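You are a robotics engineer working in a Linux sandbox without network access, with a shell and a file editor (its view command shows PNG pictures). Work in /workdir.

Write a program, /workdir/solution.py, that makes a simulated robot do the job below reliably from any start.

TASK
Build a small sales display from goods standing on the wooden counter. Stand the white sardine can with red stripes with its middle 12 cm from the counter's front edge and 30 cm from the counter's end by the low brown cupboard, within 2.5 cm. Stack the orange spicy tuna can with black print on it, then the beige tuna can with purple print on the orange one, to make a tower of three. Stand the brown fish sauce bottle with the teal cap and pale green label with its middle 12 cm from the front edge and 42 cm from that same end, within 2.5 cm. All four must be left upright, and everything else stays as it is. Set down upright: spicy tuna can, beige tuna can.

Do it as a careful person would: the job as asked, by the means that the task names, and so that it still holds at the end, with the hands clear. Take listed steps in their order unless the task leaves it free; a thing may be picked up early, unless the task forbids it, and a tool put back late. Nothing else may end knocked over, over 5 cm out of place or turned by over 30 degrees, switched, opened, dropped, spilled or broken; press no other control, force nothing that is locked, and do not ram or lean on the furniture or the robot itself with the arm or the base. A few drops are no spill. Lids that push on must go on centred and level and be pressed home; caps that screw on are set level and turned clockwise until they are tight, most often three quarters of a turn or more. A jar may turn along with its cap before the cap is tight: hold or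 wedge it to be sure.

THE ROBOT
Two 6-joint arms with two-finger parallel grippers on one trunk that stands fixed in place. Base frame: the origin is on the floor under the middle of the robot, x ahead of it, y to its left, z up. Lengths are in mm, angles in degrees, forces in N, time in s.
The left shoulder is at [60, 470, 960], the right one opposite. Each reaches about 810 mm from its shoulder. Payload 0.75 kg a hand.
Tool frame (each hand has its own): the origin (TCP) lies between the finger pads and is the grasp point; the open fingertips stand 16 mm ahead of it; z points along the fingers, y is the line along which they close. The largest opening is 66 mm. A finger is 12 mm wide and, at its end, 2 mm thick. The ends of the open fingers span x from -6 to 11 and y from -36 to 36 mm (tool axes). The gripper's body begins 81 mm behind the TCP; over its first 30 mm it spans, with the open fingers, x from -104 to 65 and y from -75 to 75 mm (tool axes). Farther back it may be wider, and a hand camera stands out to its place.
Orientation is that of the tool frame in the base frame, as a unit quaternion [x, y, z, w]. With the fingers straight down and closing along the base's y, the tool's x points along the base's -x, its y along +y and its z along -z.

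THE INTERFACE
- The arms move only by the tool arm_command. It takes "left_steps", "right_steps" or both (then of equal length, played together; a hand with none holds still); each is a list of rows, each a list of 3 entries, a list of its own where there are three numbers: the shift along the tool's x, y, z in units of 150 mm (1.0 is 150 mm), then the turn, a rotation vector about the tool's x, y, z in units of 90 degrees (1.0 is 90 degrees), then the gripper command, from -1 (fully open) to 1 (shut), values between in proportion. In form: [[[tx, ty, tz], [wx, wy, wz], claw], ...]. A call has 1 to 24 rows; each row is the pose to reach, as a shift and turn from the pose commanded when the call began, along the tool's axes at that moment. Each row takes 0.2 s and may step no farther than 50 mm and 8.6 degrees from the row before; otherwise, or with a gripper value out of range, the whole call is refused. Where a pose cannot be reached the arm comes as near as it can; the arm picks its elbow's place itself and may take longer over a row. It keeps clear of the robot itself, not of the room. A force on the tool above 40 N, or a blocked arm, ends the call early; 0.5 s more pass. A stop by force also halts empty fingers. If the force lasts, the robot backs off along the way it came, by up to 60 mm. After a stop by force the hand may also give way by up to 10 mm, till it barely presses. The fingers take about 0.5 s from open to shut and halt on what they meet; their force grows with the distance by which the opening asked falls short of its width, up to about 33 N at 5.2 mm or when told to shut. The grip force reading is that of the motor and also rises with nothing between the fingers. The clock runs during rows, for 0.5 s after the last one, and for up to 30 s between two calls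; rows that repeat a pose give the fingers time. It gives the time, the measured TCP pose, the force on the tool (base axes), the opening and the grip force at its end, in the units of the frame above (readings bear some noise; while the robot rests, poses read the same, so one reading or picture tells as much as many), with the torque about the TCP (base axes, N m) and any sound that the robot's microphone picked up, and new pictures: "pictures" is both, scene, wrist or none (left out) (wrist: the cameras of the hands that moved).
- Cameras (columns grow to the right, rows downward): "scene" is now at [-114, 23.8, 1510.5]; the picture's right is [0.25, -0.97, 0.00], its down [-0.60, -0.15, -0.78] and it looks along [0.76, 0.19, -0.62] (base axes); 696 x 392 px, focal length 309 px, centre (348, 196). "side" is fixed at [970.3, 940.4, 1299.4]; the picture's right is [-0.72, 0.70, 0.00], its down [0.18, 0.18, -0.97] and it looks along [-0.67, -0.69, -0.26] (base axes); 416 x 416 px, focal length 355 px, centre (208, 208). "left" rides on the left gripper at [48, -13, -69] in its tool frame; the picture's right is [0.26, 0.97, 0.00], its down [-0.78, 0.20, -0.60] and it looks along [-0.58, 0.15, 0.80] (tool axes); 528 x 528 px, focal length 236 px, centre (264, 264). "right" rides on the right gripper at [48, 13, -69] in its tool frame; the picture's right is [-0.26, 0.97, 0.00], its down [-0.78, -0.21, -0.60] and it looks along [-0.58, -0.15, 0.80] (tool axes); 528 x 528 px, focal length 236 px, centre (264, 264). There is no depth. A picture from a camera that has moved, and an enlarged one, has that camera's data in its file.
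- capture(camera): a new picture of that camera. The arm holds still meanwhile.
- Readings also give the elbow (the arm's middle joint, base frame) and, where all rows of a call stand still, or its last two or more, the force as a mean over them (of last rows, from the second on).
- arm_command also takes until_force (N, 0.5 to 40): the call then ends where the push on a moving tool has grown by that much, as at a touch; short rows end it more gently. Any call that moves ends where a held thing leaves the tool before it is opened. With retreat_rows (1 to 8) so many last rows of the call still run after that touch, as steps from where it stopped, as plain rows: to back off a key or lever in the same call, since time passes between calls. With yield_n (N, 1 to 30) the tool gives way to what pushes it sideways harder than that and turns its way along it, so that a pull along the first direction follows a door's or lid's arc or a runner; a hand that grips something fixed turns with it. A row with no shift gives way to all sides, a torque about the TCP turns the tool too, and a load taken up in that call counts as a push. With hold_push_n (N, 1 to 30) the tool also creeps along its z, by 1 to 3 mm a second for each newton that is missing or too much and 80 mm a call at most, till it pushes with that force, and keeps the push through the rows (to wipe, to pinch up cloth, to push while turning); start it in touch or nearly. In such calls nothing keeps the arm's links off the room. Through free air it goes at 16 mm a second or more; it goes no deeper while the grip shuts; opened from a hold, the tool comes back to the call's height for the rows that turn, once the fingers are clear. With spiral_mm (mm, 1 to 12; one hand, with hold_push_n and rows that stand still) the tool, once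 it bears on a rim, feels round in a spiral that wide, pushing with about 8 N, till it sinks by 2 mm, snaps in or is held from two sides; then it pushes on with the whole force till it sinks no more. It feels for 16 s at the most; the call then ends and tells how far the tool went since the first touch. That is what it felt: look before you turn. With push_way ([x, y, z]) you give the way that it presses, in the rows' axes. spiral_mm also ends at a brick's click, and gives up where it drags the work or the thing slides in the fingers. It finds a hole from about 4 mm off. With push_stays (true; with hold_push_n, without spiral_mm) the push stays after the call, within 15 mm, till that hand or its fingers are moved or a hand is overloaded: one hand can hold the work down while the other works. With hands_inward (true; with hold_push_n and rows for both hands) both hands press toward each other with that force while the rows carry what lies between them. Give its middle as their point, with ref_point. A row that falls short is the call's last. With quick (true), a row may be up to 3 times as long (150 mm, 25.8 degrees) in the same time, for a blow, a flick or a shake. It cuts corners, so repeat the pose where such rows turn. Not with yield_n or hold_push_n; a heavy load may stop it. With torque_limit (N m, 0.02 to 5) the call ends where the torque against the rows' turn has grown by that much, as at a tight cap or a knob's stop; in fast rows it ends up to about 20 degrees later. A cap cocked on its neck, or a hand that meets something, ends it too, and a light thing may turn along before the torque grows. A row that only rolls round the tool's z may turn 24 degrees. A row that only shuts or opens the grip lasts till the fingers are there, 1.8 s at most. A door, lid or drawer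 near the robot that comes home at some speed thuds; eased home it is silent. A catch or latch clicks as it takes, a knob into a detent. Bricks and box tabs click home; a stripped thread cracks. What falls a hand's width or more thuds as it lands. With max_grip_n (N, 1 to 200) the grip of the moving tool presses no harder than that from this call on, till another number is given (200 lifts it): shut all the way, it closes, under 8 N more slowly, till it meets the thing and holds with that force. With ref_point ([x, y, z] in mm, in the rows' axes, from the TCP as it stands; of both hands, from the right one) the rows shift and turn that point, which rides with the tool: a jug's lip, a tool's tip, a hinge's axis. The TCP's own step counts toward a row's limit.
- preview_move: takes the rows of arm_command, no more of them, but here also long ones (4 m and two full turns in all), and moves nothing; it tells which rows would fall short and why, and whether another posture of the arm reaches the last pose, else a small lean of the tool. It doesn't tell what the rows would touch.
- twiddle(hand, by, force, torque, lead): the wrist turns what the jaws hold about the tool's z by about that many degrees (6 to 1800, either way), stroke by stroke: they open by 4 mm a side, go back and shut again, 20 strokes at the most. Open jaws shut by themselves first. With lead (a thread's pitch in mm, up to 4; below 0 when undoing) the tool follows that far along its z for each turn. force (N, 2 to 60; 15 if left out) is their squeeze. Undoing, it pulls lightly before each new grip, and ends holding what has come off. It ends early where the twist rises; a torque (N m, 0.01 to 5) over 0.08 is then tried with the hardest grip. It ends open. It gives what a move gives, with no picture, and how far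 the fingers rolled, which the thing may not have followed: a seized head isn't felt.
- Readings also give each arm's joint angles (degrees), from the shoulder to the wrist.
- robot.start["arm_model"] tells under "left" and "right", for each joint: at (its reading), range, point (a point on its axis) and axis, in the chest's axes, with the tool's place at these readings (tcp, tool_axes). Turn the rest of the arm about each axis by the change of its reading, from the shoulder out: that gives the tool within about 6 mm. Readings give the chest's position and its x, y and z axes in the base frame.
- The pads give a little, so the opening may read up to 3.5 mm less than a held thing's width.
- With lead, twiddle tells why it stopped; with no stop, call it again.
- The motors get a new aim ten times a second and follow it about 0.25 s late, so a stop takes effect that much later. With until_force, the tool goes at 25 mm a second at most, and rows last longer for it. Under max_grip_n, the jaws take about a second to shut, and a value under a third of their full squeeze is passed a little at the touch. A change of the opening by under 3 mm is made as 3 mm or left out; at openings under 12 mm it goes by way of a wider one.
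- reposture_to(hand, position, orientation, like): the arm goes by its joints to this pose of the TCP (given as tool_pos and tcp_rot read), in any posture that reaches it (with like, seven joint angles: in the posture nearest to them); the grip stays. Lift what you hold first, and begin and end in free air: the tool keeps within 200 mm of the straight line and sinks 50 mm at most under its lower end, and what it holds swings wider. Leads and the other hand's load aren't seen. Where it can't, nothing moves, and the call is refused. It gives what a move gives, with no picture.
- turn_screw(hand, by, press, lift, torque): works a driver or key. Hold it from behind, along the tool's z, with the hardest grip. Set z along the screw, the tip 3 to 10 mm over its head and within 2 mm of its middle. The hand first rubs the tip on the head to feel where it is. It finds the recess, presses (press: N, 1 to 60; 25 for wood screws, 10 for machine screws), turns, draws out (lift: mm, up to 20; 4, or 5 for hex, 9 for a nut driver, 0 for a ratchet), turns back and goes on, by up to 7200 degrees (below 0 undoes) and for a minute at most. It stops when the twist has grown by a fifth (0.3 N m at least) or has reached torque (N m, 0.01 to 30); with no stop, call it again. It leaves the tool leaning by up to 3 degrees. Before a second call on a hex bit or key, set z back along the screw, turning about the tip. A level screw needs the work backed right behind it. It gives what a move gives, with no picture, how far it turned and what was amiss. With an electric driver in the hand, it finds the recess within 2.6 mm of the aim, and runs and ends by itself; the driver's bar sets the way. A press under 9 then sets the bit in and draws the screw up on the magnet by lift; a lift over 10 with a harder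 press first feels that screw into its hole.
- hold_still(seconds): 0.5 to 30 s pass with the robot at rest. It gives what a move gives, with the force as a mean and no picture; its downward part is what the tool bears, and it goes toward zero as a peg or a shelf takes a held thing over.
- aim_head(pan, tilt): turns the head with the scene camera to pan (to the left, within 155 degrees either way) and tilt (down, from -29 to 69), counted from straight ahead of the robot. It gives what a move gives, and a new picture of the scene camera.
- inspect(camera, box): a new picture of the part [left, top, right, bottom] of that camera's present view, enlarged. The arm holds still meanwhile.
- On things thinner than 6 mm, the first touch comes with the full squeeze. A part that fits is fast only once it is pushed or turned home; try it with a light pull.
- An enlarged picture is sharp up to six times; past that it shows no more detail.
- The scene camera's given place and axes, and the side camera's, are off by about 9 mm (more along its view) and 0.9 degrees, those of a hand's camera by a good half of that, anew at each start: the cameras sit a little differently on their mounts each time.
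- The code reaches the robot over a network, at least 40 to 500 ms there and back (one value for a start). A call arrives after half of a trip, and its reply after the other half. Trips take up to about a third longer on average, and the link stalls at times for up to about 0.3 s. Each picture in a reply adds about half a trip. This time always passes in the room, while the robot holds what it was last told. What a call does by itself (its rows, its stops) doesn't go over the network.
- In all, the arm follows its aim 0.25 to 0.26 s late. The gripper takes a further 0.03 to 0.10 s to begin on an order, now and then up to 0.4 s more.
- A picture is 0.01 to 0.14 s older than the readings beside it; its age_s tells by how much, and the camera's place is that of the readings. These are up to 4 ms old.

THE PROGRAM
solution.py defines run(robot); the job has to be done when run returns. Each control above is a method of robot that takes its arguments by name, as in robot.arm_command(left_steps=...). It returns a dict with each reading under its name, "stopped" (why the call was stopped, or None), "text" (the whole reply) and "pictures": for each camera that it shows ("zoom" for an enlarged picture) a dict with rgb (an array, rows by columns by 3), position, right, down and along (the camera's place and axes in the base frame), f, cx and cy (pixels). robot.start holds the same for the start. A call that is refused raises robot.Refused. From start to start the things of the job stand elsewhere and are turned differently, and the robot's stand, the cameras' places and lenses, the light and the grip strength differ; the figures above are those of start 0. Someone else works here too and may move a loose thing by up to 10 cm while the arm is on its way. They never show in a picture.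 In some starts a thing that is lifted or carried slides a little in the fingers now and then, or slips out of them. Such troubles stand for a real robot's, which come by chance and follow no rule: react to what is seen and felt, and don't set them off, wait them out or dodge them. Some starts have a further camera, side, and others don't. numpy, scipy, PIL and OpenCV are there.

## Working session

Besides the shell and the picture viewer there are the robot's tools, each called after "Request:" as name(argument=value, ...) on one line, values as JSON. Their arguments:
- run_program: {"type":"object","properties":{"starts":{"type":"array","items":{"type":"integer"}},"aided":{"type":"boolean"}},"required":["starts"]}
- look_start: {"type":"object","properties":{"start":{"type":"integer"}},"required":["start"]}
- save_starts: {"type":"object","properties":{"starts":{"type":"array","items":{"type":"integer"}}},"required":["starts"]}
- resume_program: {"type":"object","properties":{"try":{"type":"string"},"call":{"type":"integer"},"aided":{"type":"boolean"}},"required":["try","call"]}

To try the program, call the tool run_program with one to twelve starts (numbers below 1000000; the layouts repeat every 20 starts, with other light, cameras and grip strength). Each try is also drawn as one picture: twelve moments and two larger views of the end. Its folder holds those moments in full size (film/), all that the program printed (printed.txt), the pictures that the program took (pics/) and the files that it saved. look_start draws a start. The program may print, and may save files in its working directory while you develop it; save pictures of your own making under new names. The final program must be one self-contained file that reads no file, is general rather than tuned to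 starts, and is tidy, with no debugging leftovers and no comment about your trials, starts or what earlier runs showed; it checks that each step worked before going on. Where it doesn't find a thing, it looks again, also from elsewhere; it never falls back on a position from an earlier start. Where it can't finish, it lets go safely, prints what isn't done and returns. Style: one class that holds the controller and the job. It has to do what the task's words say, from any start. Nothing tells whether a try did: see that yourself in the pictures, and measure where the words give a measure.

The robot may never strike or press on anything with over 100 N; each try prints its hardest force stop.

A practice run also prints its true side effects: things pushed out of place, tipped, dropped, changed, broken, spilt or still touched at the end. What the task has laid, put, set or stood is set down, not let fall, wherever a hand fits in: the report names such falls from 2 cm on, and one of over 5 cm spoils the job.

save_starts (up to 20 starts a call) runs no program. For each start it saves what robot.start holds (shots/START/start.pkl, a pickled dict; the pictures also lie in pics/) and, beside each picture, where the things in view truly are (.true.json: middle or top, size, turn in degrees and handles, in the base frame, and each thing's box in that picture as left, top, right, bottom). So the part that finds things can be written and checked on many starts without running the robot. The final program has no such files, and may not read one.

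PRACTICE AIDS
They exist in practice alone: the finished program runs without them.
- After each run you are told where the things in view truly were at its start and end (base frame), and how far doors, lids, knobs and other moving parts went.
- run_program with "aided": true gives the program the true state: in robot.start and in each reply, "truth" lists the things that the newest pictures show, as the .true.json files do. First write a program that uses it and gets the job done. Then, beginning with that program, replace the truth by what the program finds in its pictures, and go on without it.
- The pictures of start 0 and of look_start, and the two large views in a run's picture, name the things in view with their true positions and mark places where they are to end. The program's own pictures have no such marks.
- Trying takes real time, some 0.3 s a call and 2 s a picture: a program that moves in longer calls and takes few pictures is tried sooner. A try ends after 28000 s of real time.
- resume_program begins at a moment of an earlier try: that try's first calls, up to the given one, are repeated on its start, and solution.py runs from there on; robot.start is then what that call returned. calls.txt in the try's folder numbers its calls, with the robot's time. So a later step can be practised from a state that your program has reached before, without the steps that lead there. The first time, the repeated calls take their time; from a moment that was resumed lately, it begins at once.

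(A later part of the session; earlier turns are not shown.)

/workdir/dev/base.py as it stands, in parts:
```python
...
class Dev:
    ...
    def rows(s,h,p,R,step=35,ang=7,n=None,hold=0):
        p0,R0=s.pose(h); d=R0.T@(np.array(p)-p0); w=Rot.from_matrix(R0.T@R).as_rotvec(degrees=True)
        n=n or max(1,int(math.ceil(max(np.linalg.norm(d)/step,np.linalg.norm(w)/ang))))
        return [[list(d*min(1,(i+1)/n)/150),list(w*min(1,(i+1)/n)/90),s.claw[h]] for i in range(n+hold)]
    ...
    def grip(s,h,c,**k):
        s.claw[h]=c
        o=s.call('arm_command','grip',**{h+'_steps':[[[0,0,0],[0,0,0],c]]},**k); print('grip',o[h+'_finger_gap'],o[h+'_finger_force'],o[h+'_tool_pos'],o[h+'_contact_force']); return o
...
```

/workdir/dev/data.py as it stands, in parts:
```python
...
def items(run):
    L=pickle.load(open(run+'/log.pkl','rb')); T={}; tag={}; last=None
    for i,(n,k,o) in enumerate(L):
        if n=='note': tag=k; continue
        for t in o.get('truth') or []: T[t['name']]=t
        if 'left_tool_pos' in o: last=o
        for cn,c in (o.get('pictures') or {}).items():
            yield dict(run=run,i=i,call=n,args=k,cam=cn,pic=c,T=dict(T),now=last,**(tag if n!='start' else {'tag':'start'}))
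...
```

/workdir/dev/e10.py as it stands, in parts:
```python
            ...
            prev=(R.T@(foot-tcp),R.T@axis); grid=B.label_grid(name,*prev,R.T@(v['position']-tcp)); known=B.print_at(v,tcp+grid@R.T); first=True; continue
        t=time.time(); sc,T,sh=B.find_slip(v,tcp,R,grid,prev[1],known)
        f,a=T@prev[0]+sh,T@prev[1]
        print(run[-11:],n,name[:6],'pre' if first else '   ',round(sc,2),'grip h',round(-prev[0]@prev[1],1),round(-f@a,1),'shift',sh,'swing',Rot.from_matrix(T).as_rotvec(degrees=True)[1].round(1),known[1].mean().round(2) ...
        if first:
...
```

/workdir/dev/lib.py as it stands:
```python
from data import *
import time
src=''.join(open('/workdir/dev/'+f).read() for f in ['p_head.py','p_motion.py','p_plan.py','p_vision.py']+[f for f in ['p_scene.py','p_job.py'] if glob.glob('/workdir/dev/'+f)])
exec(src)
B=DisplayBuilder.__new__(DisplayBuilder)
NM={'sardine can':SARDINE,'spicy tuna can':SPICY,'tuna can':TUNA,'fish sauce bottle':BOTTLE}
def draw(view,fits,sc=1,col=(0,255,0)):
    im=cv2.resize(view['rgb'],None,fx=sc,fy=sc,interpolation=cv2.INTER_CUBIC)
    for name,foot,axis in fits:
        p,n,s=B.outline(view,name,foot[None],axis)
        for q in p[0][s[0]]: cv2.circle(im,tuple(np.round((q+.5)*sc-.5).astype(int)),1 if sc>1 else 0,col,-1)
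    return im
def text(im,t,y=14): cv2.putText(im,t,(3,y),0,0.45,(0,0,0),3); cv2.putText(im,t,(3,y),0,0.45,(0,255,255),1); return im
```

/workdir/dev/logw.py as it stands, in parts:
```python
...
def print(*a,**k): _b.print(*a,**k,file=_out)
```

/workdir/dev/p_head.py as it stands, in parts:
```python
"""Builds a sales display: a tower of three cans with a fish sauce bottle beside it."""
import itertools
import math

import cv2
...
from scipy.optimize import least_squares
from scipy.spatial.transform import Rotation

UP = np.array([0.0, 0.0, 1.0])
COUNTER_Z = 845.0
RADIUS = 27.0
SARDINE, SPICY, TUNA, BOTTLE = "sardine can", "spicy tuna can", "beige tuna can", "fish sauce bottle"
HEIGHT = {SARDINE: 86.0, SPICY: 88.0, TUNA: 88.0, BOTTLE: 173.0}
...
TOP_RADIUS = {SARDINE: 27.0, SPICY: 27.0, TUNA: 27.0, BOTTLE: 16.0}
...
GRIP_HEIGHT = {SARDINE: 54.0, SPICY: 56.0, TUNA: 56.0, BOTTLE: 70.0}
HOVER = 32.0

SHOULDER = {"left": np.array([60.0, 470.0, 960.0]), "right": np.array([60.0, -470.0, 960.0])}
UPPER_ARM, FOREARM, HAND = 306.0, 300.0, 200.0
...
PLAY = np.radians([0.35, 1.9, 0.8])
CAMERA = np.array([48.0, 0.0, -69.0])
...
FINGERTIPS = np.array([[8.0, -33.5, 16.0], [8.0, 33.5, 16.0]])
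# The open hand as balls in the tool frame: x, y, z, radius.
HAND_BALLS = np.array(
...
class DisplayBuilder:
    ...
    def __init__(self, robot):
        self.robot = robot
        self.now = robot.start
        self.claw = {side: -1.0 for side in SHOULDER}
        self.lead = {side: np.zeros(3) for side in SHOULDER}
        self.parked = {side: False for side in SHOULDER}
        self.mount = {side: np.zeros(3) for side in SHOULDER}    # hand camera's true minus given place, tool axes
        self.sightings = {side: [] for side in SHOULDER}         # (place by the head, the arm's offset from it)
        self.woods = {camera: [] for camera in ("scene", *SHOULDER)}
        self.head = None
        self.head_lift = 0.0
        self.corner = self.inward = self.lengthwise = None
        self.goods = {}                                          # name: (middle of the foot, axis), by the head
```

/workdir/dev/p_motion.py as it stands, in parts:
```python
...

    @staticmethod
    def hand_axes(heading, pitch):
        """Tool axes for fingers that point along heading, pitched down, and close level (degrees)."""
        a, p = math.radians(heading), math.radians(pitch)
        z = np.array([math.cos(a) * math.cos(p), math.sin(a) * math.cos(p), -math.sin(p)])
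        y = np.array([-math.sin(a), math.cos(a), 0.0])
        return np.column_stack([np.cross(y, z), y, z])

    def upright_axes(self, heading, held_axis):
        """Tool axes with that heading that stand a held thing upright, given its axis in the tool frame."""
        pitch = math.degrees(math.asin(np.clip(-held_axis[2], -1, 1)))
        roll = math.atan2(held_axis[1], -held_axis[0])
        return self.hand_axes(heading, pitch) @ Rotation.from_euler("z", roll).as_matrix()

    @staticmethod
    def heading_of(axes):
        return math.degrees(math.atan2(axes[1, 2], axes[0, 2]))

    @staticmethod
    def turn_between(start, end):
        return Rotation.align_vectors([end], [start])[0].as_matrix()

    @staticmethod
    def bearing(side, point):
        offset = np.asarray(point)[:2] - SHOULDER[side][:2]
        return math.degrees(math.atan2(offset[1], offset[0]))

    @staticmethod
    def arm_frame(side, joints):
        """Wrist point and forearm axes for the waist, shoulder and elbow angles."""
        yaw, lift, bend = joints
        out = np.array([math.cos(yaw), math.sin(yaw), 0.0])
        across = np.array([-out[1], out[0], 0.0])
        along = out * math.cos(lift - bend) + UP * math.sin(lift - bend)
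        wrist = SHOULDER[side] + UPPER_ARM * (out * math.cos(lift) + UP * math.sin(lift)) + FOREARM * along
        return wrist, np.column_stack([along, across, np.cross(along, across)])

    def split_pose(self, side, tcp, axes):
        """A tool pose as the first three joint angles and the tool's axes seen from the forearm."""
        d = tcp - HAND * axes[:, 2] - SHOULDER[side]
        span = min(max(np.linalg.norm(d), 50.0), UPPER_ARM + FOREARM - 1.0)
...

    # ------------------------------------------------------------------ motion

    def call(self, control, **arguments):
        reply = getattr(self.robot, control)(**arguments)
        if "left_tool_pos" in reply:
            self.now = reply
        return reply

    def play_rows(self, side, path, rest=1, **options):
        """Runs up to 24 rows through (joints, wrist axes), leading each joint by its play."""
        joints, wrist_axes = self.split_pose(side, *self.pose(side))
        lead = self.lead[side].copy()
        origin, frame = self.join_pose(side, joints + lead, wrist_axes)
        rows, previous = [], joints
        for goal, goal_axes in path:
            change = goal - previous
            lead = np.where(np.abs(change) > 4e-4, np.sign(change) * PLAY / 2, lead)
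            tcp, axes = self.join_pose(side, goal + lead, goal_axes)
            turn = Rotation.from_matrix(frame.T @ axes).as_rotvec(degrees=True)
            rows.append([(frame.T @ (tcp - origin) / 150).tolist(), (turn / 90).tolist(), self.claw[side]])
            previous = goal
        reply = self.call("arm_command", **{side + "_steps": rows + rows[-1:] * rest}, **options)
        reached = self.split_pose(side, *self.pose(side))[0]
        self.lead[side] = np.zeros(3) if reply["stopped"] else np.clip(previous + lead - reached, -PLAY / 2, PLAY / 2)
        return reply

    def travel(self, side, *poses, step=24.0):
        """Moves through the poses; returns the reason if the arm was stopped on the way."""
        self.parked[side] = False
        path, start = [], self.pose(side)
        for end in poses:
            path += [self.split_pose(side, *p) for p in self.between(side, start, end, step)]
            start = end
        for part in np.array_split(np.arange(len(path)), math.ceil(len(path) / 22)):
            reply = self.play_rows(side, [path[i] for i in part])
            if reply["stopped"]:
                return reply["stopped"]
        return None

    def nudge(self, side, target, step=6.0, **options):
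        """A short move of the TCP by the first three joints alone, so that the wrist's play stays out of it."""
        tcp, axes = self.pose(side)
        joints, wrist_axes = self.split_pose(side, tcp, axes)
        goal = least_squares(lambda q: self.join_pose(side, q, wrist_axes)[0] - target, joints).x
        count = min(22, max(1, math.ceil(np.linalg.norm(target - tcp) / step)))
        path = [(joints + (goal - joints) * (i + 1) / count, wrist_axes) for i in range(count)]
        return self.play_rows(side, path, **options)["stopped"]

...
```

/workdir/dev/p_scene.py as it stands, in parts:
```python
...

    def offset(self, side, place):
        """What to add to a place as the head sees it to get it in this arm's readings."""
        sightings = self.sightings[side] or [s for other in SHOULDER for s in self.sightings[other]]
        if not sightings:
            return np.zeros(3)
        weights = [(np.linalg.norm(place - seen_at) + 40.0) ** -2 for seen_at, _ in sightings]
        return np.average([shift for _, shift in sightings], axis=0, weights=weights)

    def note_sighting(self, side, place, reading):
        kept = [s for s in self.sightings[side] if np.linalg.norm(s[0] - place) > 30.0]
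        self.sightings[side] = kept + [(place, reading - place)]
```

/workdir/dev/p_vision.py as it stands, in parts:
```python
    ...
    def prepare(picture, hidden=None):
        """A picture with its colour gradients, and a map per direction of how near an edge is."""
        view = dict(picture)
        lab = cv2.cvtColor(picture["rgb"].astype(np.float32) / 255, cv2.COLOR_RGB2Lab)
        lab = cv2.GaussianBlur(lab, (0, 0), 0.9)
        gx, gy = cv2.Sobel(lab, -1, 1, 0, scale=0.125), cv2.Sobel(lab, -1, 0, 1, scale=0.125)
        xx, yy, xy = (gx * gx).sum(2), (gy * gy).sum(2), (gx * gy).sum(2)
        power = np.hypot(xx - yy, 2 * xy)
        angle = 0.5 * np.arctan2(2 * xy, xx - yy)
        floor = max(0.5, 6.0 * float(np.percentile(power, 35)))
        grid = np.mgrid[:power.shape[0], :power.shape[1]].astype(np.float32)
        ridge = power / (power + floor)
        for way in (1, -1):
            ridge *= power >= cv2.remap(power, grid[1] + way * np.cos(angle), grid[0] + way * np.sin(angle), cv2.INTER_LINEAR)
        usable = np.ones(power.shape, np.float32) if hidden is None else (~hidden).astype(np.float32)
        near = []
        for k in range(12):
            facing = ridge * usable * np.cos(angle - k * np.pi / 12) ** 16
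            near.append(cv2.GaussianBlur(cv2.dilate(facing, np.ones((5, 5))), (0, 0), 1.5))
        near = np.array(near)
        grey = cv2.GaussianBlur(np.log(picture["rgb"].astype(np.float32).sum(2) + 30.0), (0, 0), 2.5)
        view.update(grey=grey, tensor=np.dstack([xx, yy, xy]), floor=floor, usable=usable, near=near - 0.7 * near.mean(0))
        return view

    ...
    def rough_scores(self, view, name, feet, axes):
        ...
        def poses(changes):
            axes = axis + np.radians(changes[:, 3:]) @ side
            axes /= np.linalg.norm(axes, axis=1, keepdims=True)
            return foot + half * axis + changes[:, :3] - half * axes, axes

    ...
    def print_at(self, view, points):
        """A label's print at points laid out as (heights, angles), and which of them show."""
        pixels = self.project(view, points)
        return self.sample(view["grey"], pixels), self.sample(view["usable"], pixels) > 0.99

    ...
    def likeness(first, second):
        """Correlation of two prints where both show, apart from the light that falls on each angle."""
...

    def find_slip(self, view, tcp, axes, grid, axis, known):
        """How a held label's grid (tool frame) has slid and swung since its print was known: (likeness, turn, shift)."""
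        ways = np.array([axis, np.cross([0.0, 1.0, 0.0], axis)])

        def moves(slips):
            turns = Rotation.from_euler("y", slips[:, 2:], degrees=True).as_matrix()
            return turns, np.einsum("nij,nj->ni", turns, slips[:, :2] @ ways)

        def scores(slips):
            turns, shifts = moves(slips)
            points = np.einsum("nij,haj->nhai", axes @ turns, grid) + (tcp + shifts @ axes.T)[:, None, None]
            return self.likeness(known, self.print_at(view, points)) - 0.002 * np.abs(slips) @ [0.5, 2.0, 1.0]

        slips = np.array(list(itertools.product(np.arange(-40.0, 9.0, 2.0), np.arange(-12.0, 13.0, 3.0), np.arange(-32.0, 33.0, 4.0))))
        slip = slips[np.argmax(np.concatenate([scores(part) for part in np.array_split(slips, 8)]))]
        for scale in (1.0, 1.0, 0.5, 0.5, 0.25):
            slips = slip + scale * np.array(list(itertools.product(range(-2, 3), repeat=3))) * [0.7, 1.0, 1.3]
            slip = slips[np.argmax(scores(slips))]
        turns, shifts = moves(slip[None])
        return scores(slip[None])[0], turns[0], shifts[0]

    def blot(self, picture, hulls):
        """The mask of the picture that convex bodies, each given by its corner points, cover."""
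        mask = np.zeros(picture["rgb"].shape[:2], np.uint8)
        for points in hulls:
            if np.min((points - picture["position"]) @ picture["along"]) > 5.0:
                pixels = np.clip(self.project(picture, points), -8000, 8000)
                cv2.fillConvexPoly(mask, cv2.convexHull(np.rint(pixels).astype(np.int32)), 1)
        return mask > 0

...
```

View /workdir/pics/a.png

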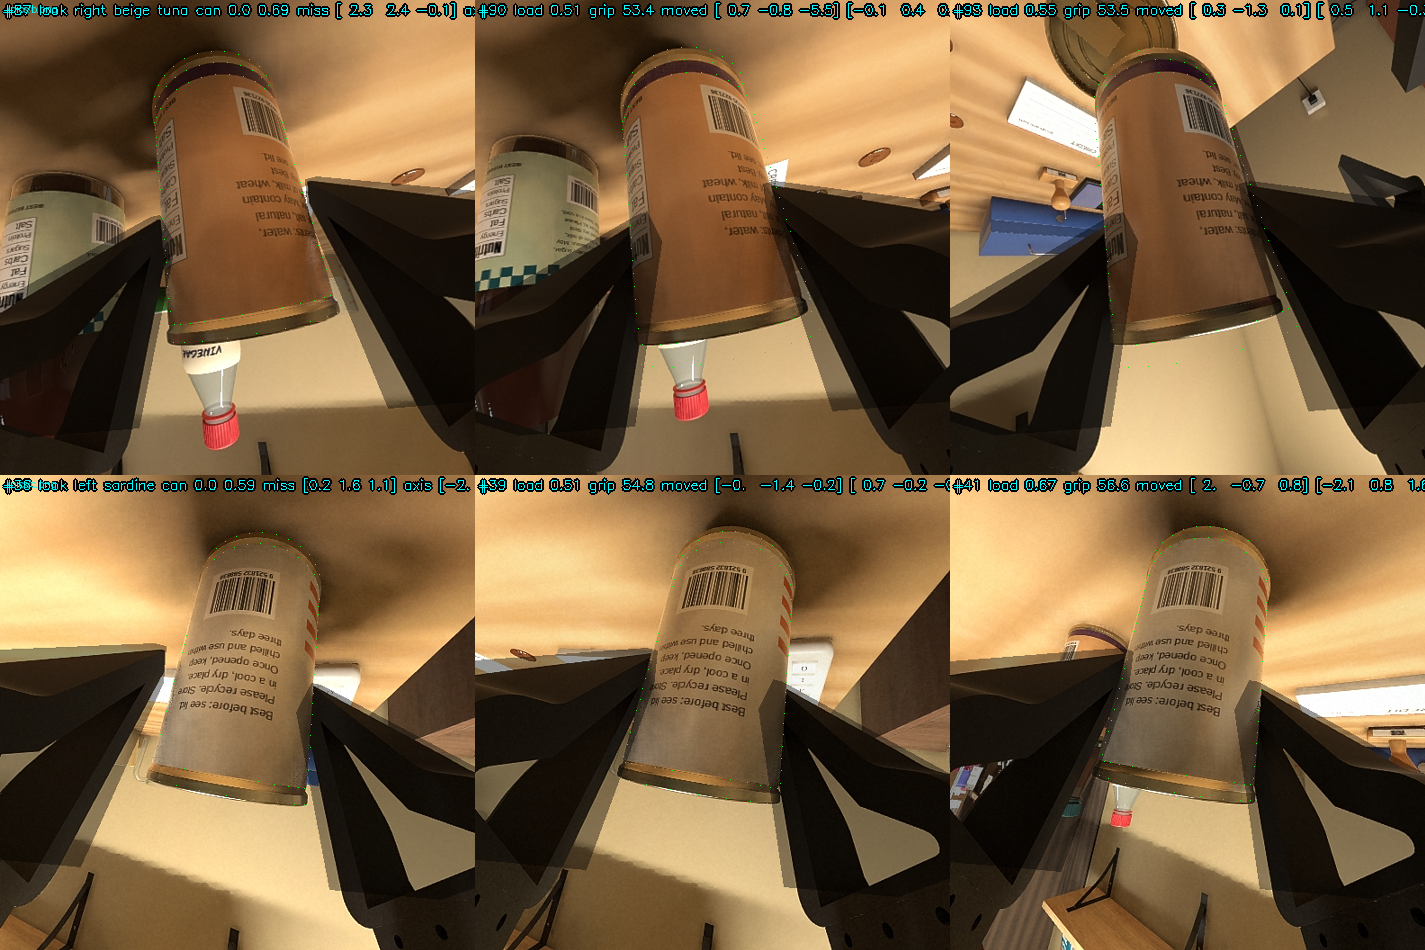

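```bash
cd /workdir/dev; python3 - <<'EOF'
s=open('p_vision.py').read()
s=s.replace('''        grey = cv2.GaussianBlur(np.log(picture["rgb"].astype(np.float32).sum(2) + 30.0), (0, 0), 2.5)
        view.update(grey=grey,''','''        grey = np.log(picture["rgb"].astype(np.float32).sum(2) + 30.0)
        grey = cv2.GaussianBlur(grey, (0, 0), 2.5) - cv2.GaussianBlur(grey, (0, 0), 10.0)
        view.update(grey=grey,''')
a=s.index('    def find_slip'); b=s.index('    def blot(self')
s=s[:a]+'''    def find_slip(self, view, tcp, axes, gripped, grid, known):
        """(score, foot, axis) of a held good in the tool frame, given its pose, label grid and print at the grip."""
        name, foot, axis = gripped
        ways = np.array([axis, np.cross([0.0, 1.0, 0.0], axis)])

        def moves(slips):
            turns = Rotation.from_euler("y", slips[:, 2:], degrees=True).as_matrix()
            return turns, np.einsum("nij,nj->ni", turns, slips[:, :2] @ ways)

        def scores(slips):
            turns, shifts = moves(slips)
            turns, shifts = axes @ turns, tcp + shifts @ axes.T
            prints = self.print_at(view, np.einsum("nij,haj->nhai", turns, grid) + shifts[:, None, None])
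            outlines = self.rough_scores(view, name, turns @ foot + shifts, turns @ axis)
            return self.likeness(known, prints) + outlines - np.abs(slips) @ [0.001, 0.008, 0.005]

        slips = np.array(list(itertools.product(np.arange(-40.0, 9.0, 2.0), np.arange(-12.0, 13.0, 3.0), np.arange(-32.0, 33.0, 4.0))))
        slip = slips[np.argmax(np.concatenate([scores(part) for part in np.array_split(slips, 8)]))]
        for scale in (1.0, 1.0, 0.5, 0.25):
            slips = slip + scale * np.array(list(itertools.product(range(-2, 3), repeat=3))) * [0.7, 1.0, 1.3]
            slip = slips[np.argmax(scores(slips))]
        turns, shifts = moves(slip[None])
        return scores(slip[None])[0], turns[0] @ foot + shifts[0], turns[0] @ axis

'''+s[b:]
open('p_vision.py','w').write(s)
s=open('e10.py').read()
s=s.replace("sc,T,sh=B.find_slip(v,tcp,R,grid,prev[1],known)","sc,f,a=B.find_slip(v,tcp,R,(name,*prev),grid,known)").replace("        f,a=T@prev[0]+sh,T@prev[1]\n","").replace("'shift',sh,'swing',Rot.from_matrix(T).as_rotvec(degrees=True)[1].round(1)","'across',round(np.cross([0,1,0],a)@f,1),'swing',np.degrees(np.cross(prev[1],a))[1].round(1)")
open('e10.py','w').write(s)
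EOF
python3 e10.py | awk '{print}' | cut -c2-100 | paste - - | column -t | cut -c1-230
```

```text
bash: column: command not found
```

```bash
cd /workdir/dev; python3 e10.py | sed -e 's/^.00._start//' -e 's/grip h//' -e 's/across/x/' -e 's/swing/s/' | awk '{NF-=2; print}' | paste - - -
```

```text
0 27 sardin pre 1.54 54.5 53.9 x -1.7 s -0.3	0 29 sardin 1.55 53.9 54.3 x -1.2 s 0.3	0 57 spicy pre 1.43 54.1 54.3 x 1.2 s 0.0
0 60 spicy 1.44 54.3 57.9 x 0.7 s -1.3	0 95 beige pre 0.81 55.1 76.4 x 1.2 s -1.6	0 98 beige 1.13 76.4 82.9 x 2.2 s 0.3
0 24 sardin pre 1.05 53.4 53.6 x -3.0 s 0.0	0 26 sardin 1.33 53.6 53.9 x -3.3 s -0.3	0 51 sardin pre 1.21 53.4 52.9 x -1.3 s -0.6
0 53 sardin 1.48 52.9 53.3 x -1.3 s 0.0	0 80 spicy pre 1.61 53.7 54.1 x -0.7 s 0.0	0 83 spicy 1.49 54.1 60.4 x -1.5 s -1.6
0 117 beige pre 1.61 54.9 53.9 x 0.8 s -0.3	0 120 beige 1.44 53.9 54.1 x 0.8 s -0.3	0 150 fish s pre 1.51 67.6 68.1 x -0.8 s 0.0
0 152 fish s 1.46 68.1 68.1 x -0.3 s -0.3	1 29 sardin pre 1.4 53.7 52.7 x -1.2 s -0.1	1 31 sardin 1.39 52.7 53.6 x -1.5 s 0.0
1 61 spicy pre 1.41 53.1 53.1 x 0.1 s 0.0	1 63 spicy 1.4 53.1 57.6 x -0.1 s -0.3	2 24 sardin pre 1.23 50.9 50.2 x -2.5 s 0.3
2 26 sardin 1.43 50.2 51.5 x -3.3 s 0.0	2 55 spicy pre 1.53 56.3 56.5 x 0.8 s -0.3	2 57 spicy 1.55 56.5 56.3 x 0.8 s 0.0
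3 39 sardin pre 1.03 55.0 58.6 x 3.0 s 3.3	3 41 sardin 1.25 58.6 59.5 x 4.0 s 0.3	3 70 spicy pre 1.6 57.3 56.4 x -4.2 s 0.0
3 73 spicy 1.59 56.4 57.1 x -3.9 s 0.0	3 106 beige pre 1.44 53.8 53.4 x -0.1 s 0.0	3 109 beige 1.29 53.4 54.1 x -0.3 s 0.0
3 137 fish s pre 1.06 73.3 74.9 x -3.6 s -1.0	3 139 fish s 1.34 74.9 74.9 x -3.6 s 0.0	4 25 sardin pre 1.3 56.4 57.0 x -1.1 s 0.6
4 27 sardin 1.52 57.0 56.9 x -1.3 s -0.3	4 72 spicy pre 1.41 55.8 55.8 x -1.2 s -0.6	4 74 spicy 1.27 55.8 56.5 x -1.2 s 0.3
5 39 sardin pre 1.0 53.9 53.7 x 0.1 s -0.3	5 41 sardin 1.13 53.7 57.0 x 0.3 s 0.0	5 67 spicy pre 1.45 52.9 53.1 x -1.8 s 0.0
5 70 spicy 1.33 53.1 55.4 x -7.3 s -2.4	5 113 beige pre 1.35 55.8 55.5 x -1.6 s -0.6	5 116 beige 1.24 55.5 56.5 x -1.6 s 0.3
5 152 fish s pre 0.59 71.3 70.0 x -0.4 s -3.0	5 154 fish s 1.23 70.0 69.8 x -0.6 s -0.6	6 27 sardin pre 1.5 52.7 52.5 x 1.3 s 0.0
6 29 sardin 1.51 52.5 52.1 x 1.1 s 0.0	6 55 spicy pre 1.31 55.5 56.2 x -4.6 s 0.3	6 57 spicy 1.38 56.2 56.2 x -4.8 s 0.0
6 90 beige pre 1.09 57.3 52.7 x -6.7 s -1.6	6 93 beige 1.02 52.7 53.4 x -6.7 s 1.3	6 128 fish s pre 1.14 72.8 73.1 x -1.7 s 0.0
6 130 fish s 1.34 73.1 73.3 x -1.4 s 0.0	7 24 sardin pre 1.13 52.8 52.7 x -4.7 s 0.3	7 26 sardin 1.26 52.7 53.8 x -5.0 s 1.0
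7 52 spicy pre 1.42 56.2 56.5 x -2.9 s 0.3	8 29 sardin pre 1.12 52.8 52.6 x 0.2 s 0.0	8 31 sardin 1.31 52.6 53.5 x -0.1 s 0.4
8 61 spicy pre 1.36 56.9 57.0 x -3.2 s 0.0	8 63 spicy 1.46 57.0 57.6 x -2.7 s 0.6	8 102 beige pre 1.49 57.3 57.0 x -2.4 s 0.0
8 105 beige 1.33 57.0 57.1 x -2.4 s 0.3	8 143 fish s pre 0.96 73.0 72.6 x -1.9 s -0.1	8 145 fish s 1.4 72.6 72.4 x -1.9 s 0.0
9 25 sardin pre 1.19 56.5 60.3 x 0.2 s 1.9	9 27 sardin 1.47 60.3 62.8 x 1.2 s 1.3	9 64 sardin pre 1.42 55.5 54.6 x -0.8 s 0.0
9 66 sardin 1.49 54.6 54.6 x -0.5 s 0.0	9 95 spicy pre 1.41 53.6 54.3 x -2.4 s 0.1	9 97 spicy 1.45 54.3 54.6 x -2.4 s 0.3
```

```bash
cd /workdir/dev; mkdir -p old; cp p_*.py old/; python3 - <<'EOF'
s=open('p_motion.py').read()
a=s.index('    @staticmethod\n    def bearing'); b=s.index('    # ------------------------------------------------------------------ motion')
s=s[:a]+'''    @staticmethod
    def bearing(side, points):
        offset = points - SHOULDER[side]
        return np.degrees(np.arctan2(offset[..., 1], offset[..., 0]))

    @staticmethod
    def arm_frame(side, joints):
        """Wrist point and forearm axes for the waist, shoulder and elbow angles."""
        yaw, lift, bend = np.moveaxis(joints, -1, 0)[..., None]
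        out = np.cos(yaw) * [1.0, 0.0, 0.0] + np.sin(yaw) * [0.0, 1.0, 0.0]
        across = np.cross(UP, out)
        along = out * np.cos(lift - bend) + UP * np.sin(lift - bend)
        wrist = SHOULDER[side] + UPPER_ARM * (out * np.cos(lift) + UP * np.sin(lift)) + FOREARM * along
        return wrist, np.stack([along, across, np.cross(along, across)], axis=-1)

    def split_pose(self, side, tcp, axes):
        """Tool poses as the first three joint angles and the tool's axes seen from the forearm."""
        d = tcp - HAND * axes[..., 2] - SHOULDER[side]
        span = np.clip(np.linalg.norm(d, axis=-1), 50.0, UPPER_ARM + FOREARM - 1.0)
        lift = np.arctan2(d[..., 2], np.hypot(d[..., 0], d[..., 1]))
        lift += np.arccos((UPPER_ARM ** 2 + span ** 2 - FOREARM ** 2) / (2 * UPPER_ARM * span))
        bend = np.arccos((span ** 2 - UPPER_ARM ** 2 - FOREARM ** 2) / (2 * UPPER_ARM * FOREARM))
        joints = np.stack([np.arctan2(d[..., 1], d[..., 0]), lift, bend], axis=-1)
        return joints, np.swapaxes(self.arm_frame(side, joints)[1], -1, -2) @ axes

    def join_pose(self, side, joints, wrist_axes):
        wrist, forearm = self.arm_frame(side, joints)
        axes = forearm @ wrist_axes
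        return wrist + HAND * axes[:, 2], axes

    def pose(self, side):
        return np.array(self.now[side + "_tool_pos"]), Rotation.from_quat(self.now[side + "_tcp_rot"]).as_matrix()

    def swung(self, side, pose, points):
        """The axes that a hand at this pose gets by swinging along with the arm to the points."""
        angles = self.bearing(side, points) - self.bearing(side, pose[0])
        return Rotation.from_rotvec(np.multiply.outer(angles, UP), degrees=True).as_matrix() @ pose[1]

    def between(self, side, start, end, step):
        """Places and axes after start up to end, on a straight line, with the hand swinging along with the arm."""
        turn = Rotation.from_matrix(self.swung(side, start, end[0]).T @ end[1]).as_rotvec()
        angle = math.degrees(np.linalg.norm(turn)) + abs(self.bearing(side, end[0]) - self.bearing(side, start[0]))
        count = max(1, math.ceil(np.linalg.norm(end[0] - start[0]) / step), math.ceil(angle * 5.5 / step))
        shares = np.arange(1, count + 1)[:, None] / count
        points = start[0] + shares * (end[0] - start[0])
        return points, self.swung(side, start, points) @ Rotation.from_rotvec(shares * turn).as_matrix()

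'''+s[b:]
a=s.index('    def travel'); b=s.index('    def nudge')
s=s[:a]+'''    def travel(self, side, *poses, step=24.0):
        """Moves through the poses, pausing at each; returns the reason if the arm did not get there."""
        self.parked[side] = False
        path = []
        for start, end in zip((self.pose(side), *poses), poses):
            path += path[-1:] + list(zip(*self.split_pose(side, *self.between(side, start, end, step))))
        for part in np.array_split(np.arange(len(path)), math.ceil(len(path) / 22)):
            stopped = self.play_rows(side, [path[i] for i in part])
            if stopped:
                return stopped
            tcp, axes = self.pose(side)
            goal, goal_axes = self.join_pose(side, *path[part[-1]])
            if np.linalg.norm(goal - tcp) > 32.0 or Rotation.from_matrix(axes.T @ goal_axes).magnitude() > 0.15:
                return "fell short"
        return None

'''+s[b:]
s=s.replace('''        """Runs up to 24 rows through (joints, wrist axes), leading each joint by its play."""''','''        """Runs rows through (joints, wrist axes), leading each joint by its play; returns the reason for a stop."""''')
s=s.replace('def play_rows(self, side, path, rest=1, **options):','def play_rows(self, side, path):')
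s=s.replace('''        reply = self.call("arm_command", **{side + "_steps": rows + rows[-1:] * rest}, **options)
''','''        stopped = self.call("arm_command", **{side + "_steps": rows + rows[-1:]})["stopped"]
''')
s=s.replace('''np.zeros(3) if reply["stopped"] else np.clip(previous + lead - reached, -PLAY / 2, PLAY / 2)
        return reply''','''np.zeros(3) if stopped else np.clip(previous + lead - reached, -PLAY / 2, PLAY / 2)
        return stopped''')
s=s.replace('def nudge(self, side, target, step=6.0, **options):','def nudge(self, side, target, step=6.0):')
s=s.replace('return self.play_rows(side, path, **options)["stopped"]','return self.play_rows(side, path)')
open('p_motion.py','w').write(s)

s=open('p_head.py').read()
a=s.index('# The open hand as balls'); b=s.index('\n\nclass ')
s=s[:a]+'''# The open hand as balls in the tool frame (x, y, z, radius), and the forearm as balls (behind the wrist, radius).
FINGER_BALLS = [[2, way * y, z, r] for way in (-1, 1) for y, z, r in ((36, 9, 9), (41, -15, 12), (48, -40, 17), (48, -64, 19))]
HAND_BALLS = np.array(
    FINGER_BALLS + [[0, y, -96, 24] for y in (-56, -28, 0, 28, 56)]
    + [[55, 0, -78, 24], [-45, 0, -105, 22], [-80, 0, -105, 33], [0, 0, -135, 35], [0, 0, -170, 36], [0, 0, -200, 40]], float)
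FOREARM_BALLS = np.array([[50.0, 48.0], [95.0, 48.0], [150.0, 32.0], [210.0, 32.0]])
BALL_RADII = np.r_[HAND_BALLS[:, 3], FOREARM_BALLS[:, 1]]
# The back of the counter holds other things: the arm keeps before this depth or above this height.
CLUTTER_DEPTH, CLUTTER_HEIGHT = 290.0, 200.0
'''+s[b:]
s=s.replace('HOVER = 32.0','''PITCHES = {name: (26, 30, 35, 40, 45, 50, 55, 62, 70) for name in HEIGHT} | {BOTTLE: (20, 25, 30, 34)}
# How high a good is carried over the counter, and brought in over another can.
CARRY, HOVER = 28.0, 44.0''')
s=s.replace('''        self.head = None
''','''        self.failed_grasps = []                                  # (name, side, tool axes)
        self.head = None
''')
s=s.replace('SHOULDER = {','OTHER = {"left": "right", "right": "left"}\nSHOULDER = {')
open('p_head.py','w').write(s)

s=open('p_scene.py').read()
a=s.index('    def offset'); b=s.index('    def note_sighting')
s=s[:a]+'''    def offset(self, side, places):
        """What to add to places as the head sees them to get them in this arm's readings."""
        sightings = self.sightings[side] or self.sightings[OTHER[side]] or [(UP, np.zeros(3))]
        seen_at, shifts = map(np.array, zip(*sightings))
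        weights = (np.linalg.norm(places[..., None, :] - seen_at, axis=-1) + 40.0) ** -2
        return weights @ shifts / weights.sum(-1, keepdims=True)

'''+s[b:]
open('p_scene.py','w').write(s)
EOF
cat > p_plan.py <<'EOF'
    # ------------------------------------------------------------------ room for the arm

    def arm_balls(self, side, tcps, axes):
        """Centres of the balls that make up the hand and the forearm, for each of the poses."""
        wrist, forearm = self.arm_frame(side, self.split_pose(side, tcps, axes)[0])
        return np.concatenate([tcps[..., None, :] + HAND_BALLS[:, :3] @ np.swapaxes(axes, -1, -2),
                               wrist[..., None, :] - FOREARM_BALLS[:, :1] * forearm[..., None, :, 0]], axis=-2)

    def slack(self, side, tcps, axes):
        """How far poses are from the arm's reach, its wrist's stops and a flip of the wrist, on the scale of a gap in mm."""
        wrist = tcps - HAND * axes[:, :, 2] - SHOULDER[side]
        span = np.linalg.norm(wrist, axis=1)
        wrist_axes = self.split_pose(side, tcps, axes)[1]
        ahead, aside, above = wrist_axes[:, :, 2].T
        roll = np.hypot(wrist_axes[:, 0, 1], np.minimum(wrist_axes[:, 0, 0], 0.0))
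        flip = np.minimum(np.hypot(aside, np.minimum(above, 0.0)), roll)
        return np.min([2.0 * (599.0 - span), span - 150.0, np.linalg.norm(wrist[:, :2], axis=1) - 70.0,
                       100.0 * (ahead + 0.55), 130.0 * flip - 7.0], axis=0)

    def gap_to_goods(self, centres, radii, skip):
        gaps = np.full(centres.shape[:-1], math.inf)
        for name, (foot, axis) in self.goods.items():
            if name not in skip:
                along = (centres - foot) @ axis
                radial = np.linalg.norm(centres - foot - along[..., None] * axis, axis=-1)
                for radius, top in ((RADIUS, min(HEIGHT[name], 120.0)), (TOP_RADIUS[name] + 2, HEIGHT[name])):
                    beyond = np.maximum(np.maximum(along - top, -along), 0.0)
                    gaps = np.minimum(gaps, np.hypot(np.maximum(radial - radius, 0.0), beyond) - radii)
        return gaps.min(-1)

    @staticmethod
    def gap_to_arm(centres, radii, arm):
        distances = cdist(centres.reshape(-1, 3), arm.reshape(-1, 3)) - np.resize(BALL_RADII, arm.size // 3)
        return (distances.min(1).reshape(centres.shape[:-1]) - radii).min(-1) - 10.0

    def room(self, side, tcps, axes, skip=(), load=None, other_arm=None):
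        """The least gap (mm) round the arm at each pose in its readings; load is (name, foot, axis) in the tool frame."""
        centres, radii = self.arm_balls(side, tcps, axes), BALL_RADII
        shift = self.offset(side, tcps)[:, None]
        heights = (centres - shift)[..., 2] - COUNTER_Z
        before = CLUTTER_DEPTH - (centres - shift - self.corner) @ self.inward
        before[:, :len(FINGER_BALLS)] += 50.0
        gaps = [self.slack(side, tcps, axes), (heights - radii).min(1) + 8.0,
                (np.maximum(before, heights - CLUTTER_HEIGHT) - radii).min(1)]
        if load:
            name, foot, axis = load
            carried = foot + np.arange(20.0, HEIGHT[name], 25.0)[:, None] * axis
            carried = tcps[:, None] + carried @ np.swapaxes(axes, 1, 2)
            centres, radii = np.hstack([centres, carried]), np.r_[radii, np.full(carried.shape[1], 29.0)]
            gaps += [(tcps - shift[:, 0] - self.corner) @ way - 25.0 for way in (self.inward, self.lengthwise)]
        if other_arm is not None:
            gaps.append(self.gap_to_arm(centres, radii, other_arm))
        return np.min(gaps + [self.gap_to_goods(centres - shift, radii, skip)], axis=0)

    def route(self, side, start, end, skip=(), load=None):
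        """(cost, poses after start) of a roomy way to the end pose, or None. A load stays low and over the counter."""
        other_arm = self.arm_balls(OTHER[side], *self.pose(OTHER[side]))
        room = lambda poses: self.room(side, *poses, skip, load, other_arm)
        least = min(7.0, room(map(np.array, zip(start, end))).min() - 2.0)
        low, high = sorted((start, end), key=lambda pose: pose[0][2])
        ring = [radius * self.hand_axes(heading, 0.0)[:, 2] for radius in (95.0, 150.0) for heading in range(0, 360, 45)]
        vias = [pose[0] + away for pose in (low, high) for away in [0.0] + ring]
        level = lambda point, height: np.r_[point[:2], height]

        def length(way):
            points = np.array([tcp for tcp, _ in way])
            risks = np.maximum(0.0, (points[1:, 2] + points[:-1, 2]) / 2 - low[0][2]) / 25.0 if load else 0.0
            return np.sum(np.linalg.norm(np.diff(points, axis=0), axis=1) * (1.0 + risks))

        ways = [[low, high]]
        for via, keeps in itertools.product(vias, (low, high)):
            axes = self.swung(side, keeps, via)
            for height in low[0][2] + np.array([0.0, 35.0, 70.0, 110.0, 160.0, 220.0, 290.0]):
                top = max(height, high[0][2])
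                ways.append([low, (level(low[0], height), low[1]), (level(via, height), axes), (level(via, top), axes),
                             (level(high[0], top), high[1]), high])
        best, penalties = None, {}
        for way in sorted(ways, key=length):
            cost = length(way)
            if best and cost > min(best[0], length(best[1]) + 250.0):
                break
            for first, second in zip(way, way[1:]):
                key = np.r_[first[0], first[1][:, 2], second[0], second[1][:, 2]].round(2).tobytes()
                if key not in penalties:
                    gaps = room(self.between(side, first, second, 14.0))
                    penalties[key] = np.sum(np.maximum(0.0, 32.0 - gaps) ** 2) / 5.0 if gaps.min() > least else math.inf
                cost += penalties[key]
                if cost > (best[0] if best else 1e9):
                    break
            else:
                best = (cost, way)
        if best is None:
            return None
        way = best[1] if low is start else best[1][::-1]
        moves = lambda a, b: np.linalg.norm(a[0] - b[0]) > 1.0 or not np.allclose(a[1], b[1], atol=0.01)
        return best[0], [b for a, b in zip(way, way[1:]) if moves(a, b)] or [end]

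    # ------------------------------------------------------------------ choosing arms and grasps

    @staticmethod
    def standoff(tcp, axes, back):
        """The TCP's place that far before a grasp."""
        return tcp - back * axes[..., 2] + 0.4 * max(0.0, back - 80.0) * UP

    def grasps(self, side, name, foot, axis, pitch):
        """(cost, TCP, axes) of the ways in which the hand gets round a good at this pose and away again."""
        tcp = foot + GRIP_HEIGHT[name] * axis + self.offset(side, foot)
        swings = np.arange(-105.0, 106.0, 15.0) if axis[2] > 0.7 else np.zeros(1)
        headings = swings + (self.bearing(side, tcp) if axis[2] > 0.7 else math.degrees(math.atan2(axis[1], axis[0])))
        axes = self.turn_between(UP, axis) @ np.array([self.hand_axes(heading, pitch) for heading in headings])
        tcps = [self.standoff(tcp, axes, back) for back in (-4.0, 30.0, 60.0, 95.0)]
        tcps.append(np.tile(tcp + 40.0 * UP, (len(axes), 1)))
        gaps = self.room(side, np.vstack(tcps), np.vstack([axes] * len(tcps)), (name,)).reshape(len(tcps), -1).min(0)
        costs = np.abs(swings) / 6 + np.maximum(0.0, 26.0 - gaps) ** 2 / 10
        return [(cost, tcp, turn) for cost, turn, gap in zip(costs, axes, gaps) if gap > 8.0]

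    def is_free(self, name, foot):
        """Whether a good can stand there without touching the others."""
        centres = foot + np.arange(45.0, HEIGHT[name], 20.0)[:, None] * UP
        return self.gap_to_goods(centres, RADIUS, (name,)) > 12.0

    def plan_transfer(self, name, goal):
        """The best Plan that stands a good with its foot at goal, or None."""
        if not self.is_free(name, goal):
            return None
        foot, axis = self.goods[name]
        options = []
        for side, pitch in itertools.product(SHOULDER, PITCHES[name]):
            for take, put in itertools.product(self.grasps(side, name, foot, axis, pitch), self.grasps(side, name, goal, UP, pitch)):
                twist = math.degrees(math.acos(np.clip((np.trace(self.swung(side, take[1:], put[1]).T @ put[2]) - 1) / 2, -1, 1)))
                repeats = sum(failed[:2] == (name, side) and failed[2][:, 2] @ take[2][:, 2] > 0.97 for failed in self.failed_grasps)
                cost = take[0] + put[0] + twist / 15 + abs(pitch - (30 if name == BOTTLE else 50)) / 4 + 8.0 * repeats
                options.append((cost, side, take[1:], put[1:]))
        stacking = goal[2] > COUNTER_Z + 40.0
        plans = []
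        for cost, side, (tcp, axes), (put_tcp, put_axes) in sorted(options, key=lambda option: option[0])[:10]:
            if plans and cost > min(plan.cost for plan in plans):
                break
            start = (tcp + self.lift_height(name, axis) * UP, axes)
            end = (put_tcp + (HOVER if stacking else CARRY) * UP, put_axes)
            carry = self.route(side, start, end, (name,), (name, -GRIP_HEIGHT[name] * axes.T @ axis, axes.T @ axis))
            if carry is None:
                continue
            lookout = None
            if stacking:
                way = [(self.standoff(tcp, axes, 150.0), axes), (tcp, axes), start, *carry[1], (put_tcp, put_axes)]
                busy = np.vstack([self.arm_balls(side, *self.between(side, a, b, 60.0)) for a, b in zip(way, way[1:])])
                lookout = self.plan_lookout(OTHER[side], goal, busy)
            if lookout or not stacking:
                detour = carry[0] - np.linalg.norm(end[0] - start[0]) - 0.09 * abs(end[0][2] - start[0][2]) ** 1.7
                plans.append(Plan(cost + max(0.0, detour) / 150.0, name, goal, side, axes, self.heading_of(put_axes), lookout))
        return min(plans, key=lambda plan: plan.cost, default=None)

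    @staticmethod
    def lift_height(name, axis):
        """How far the TCP rises from a grasp, so that the good clears the counter once it is upright."""
        return CARRY + (GRIP_HEIGHT[name] - RADIUS) * (1.0 - axis[2])

    def plan_lookout(self, side, target, busy):
        """A pose from which this hand's camera sees the target point well, clear of the busy arm's balls; or None."""
        shift = self.offset(side, target)
        swings, elevations, distances = np.array(list(itertools.product(range(-75, 76, 15), (15, 25, 35), (200, 240, 290)))).T
        headings = self.bearing(side, target + shift) + swings
        axes = np.array([self.hand_axes(heading, elevation + 18.0) for heading, elevation in zip(headings, elevations)])
        sights = distances[:, None] * np.array([self.hand_axes(*way)[:, 2] for way in zip(headings, elevations)])
        tcps = target + shift - sights - axes @ CAMERA
        gaps = self.room(side, tcps, axes, other_arm=busy)
        rays = np.stack([target + share * drop * UP - (1 - share) * sights
                         for share in np.linspace(0.1, 0.6, 6) for drop in (-50.0, 30.0)], axis=1)
        costs = np.abs(swings) / 8 + elevations / 5 + distances / 15 + np.maximum(0.0, 45.0 - gaps) / 2
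        costs[(gaps < 20.0) | (self.gap_to_goods(rays, 25.0, ()) < 0.0)] = math.inf
        best = np.argmin(costs)
        return (tcps[best], axes[best]) if np.isfinite(costs[best]) else None

EOF
python3 - <<'EOF'
s=open('/workdir/dev/p_head.py').read()
s=s.replace('import itertools\nimport math\n','import collections\nimport itertools\nimport math\n')
s=s.replace('from scipy.spatial.transform','from scipy.spatial.distance import cdist\nfrom scipy.spatial.transform')
s=s.replace('\n\n\nclass ','''

# One good's move: the tool axes to take it with, the heading to set it down with, and where the other hand watches from.
Plan = collections.namedtuple("Plan", "cost name goal side axes heading lookout")


class ''')
open('/workdir/dev/p_head.py','w').write(s)
EOF
ls /workdir/shots | head -50; ls /workdir/shots/1/pics; python3 -c "
import json;print(json.dumps(json.load(open('/workdir/shots/1/pics/000_scene.true.json')))[:900])"; python3 -c "import scipy,sys,cv2;print(scipy.__version__,sys.version,cv2.__version__)"; nproc
```

```text
0
1
10
11
12
13
14
15
16
17
18
19
2
3
4
5
6
7
8
9
000_left.json
000_left.png
000_left.true.json
000_right.json
000_right.png
000_right.true.json
000_scene.json
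000_scene.png
000_scene.true.json
000_side.json
000_side.png
000_side.true.json
{"time_s": 0.0, "things": [{"name": "sardine can", "centre": [485.0, 122.0, 888.0], "size": [54.0, 54.0, 86.0], "yaw": 88.0, "tilt": 0, "foot_top_z": [845.0, 931.0], "box": [241, 227, 268, 263]}, {"name": "counter front", "top": [455.0, -319.0, 845.0], "size": [1298.0, 230.0], "yaw": -90.0}, {"name": "spicy tuna can", "centre": [376.0, 153.0, 889.0], "size": [54.0, 54.0, 88.0], "yaw": 99.0, "tilt": 0, "foot_top_z": [845.0, 933.0], "box": [224, 259, 255, 299]}, {"name": "tuna can", "centre": [505.0, -152.0, 889.0], "size": [54.0, 54.0, 88.0], "yaw": 170.0, "tilt": 0, "foot_top_z": [845.0, 933.0], "box": [340, 214, 359, 242]}, {"name": "fish sauce bottle", "centre": [405.0, -221.0, 930.0], "size": [54.0, 54.0, 170.0], "yaw": -128.0, "tilt": 0, "foot_top_z": [845.0, 1015.0], "box": [371, 226, 393, 264]}, {"name": "fish sauce cap", "centre": [405.0, -221.0, 1011.0], "size": [32.0, 32.0, 15.0
1.16.1 3.13.15 (main, Aug  5 2026, 12:25:43) [GCC 15.3.0] 4.12.0
2
```

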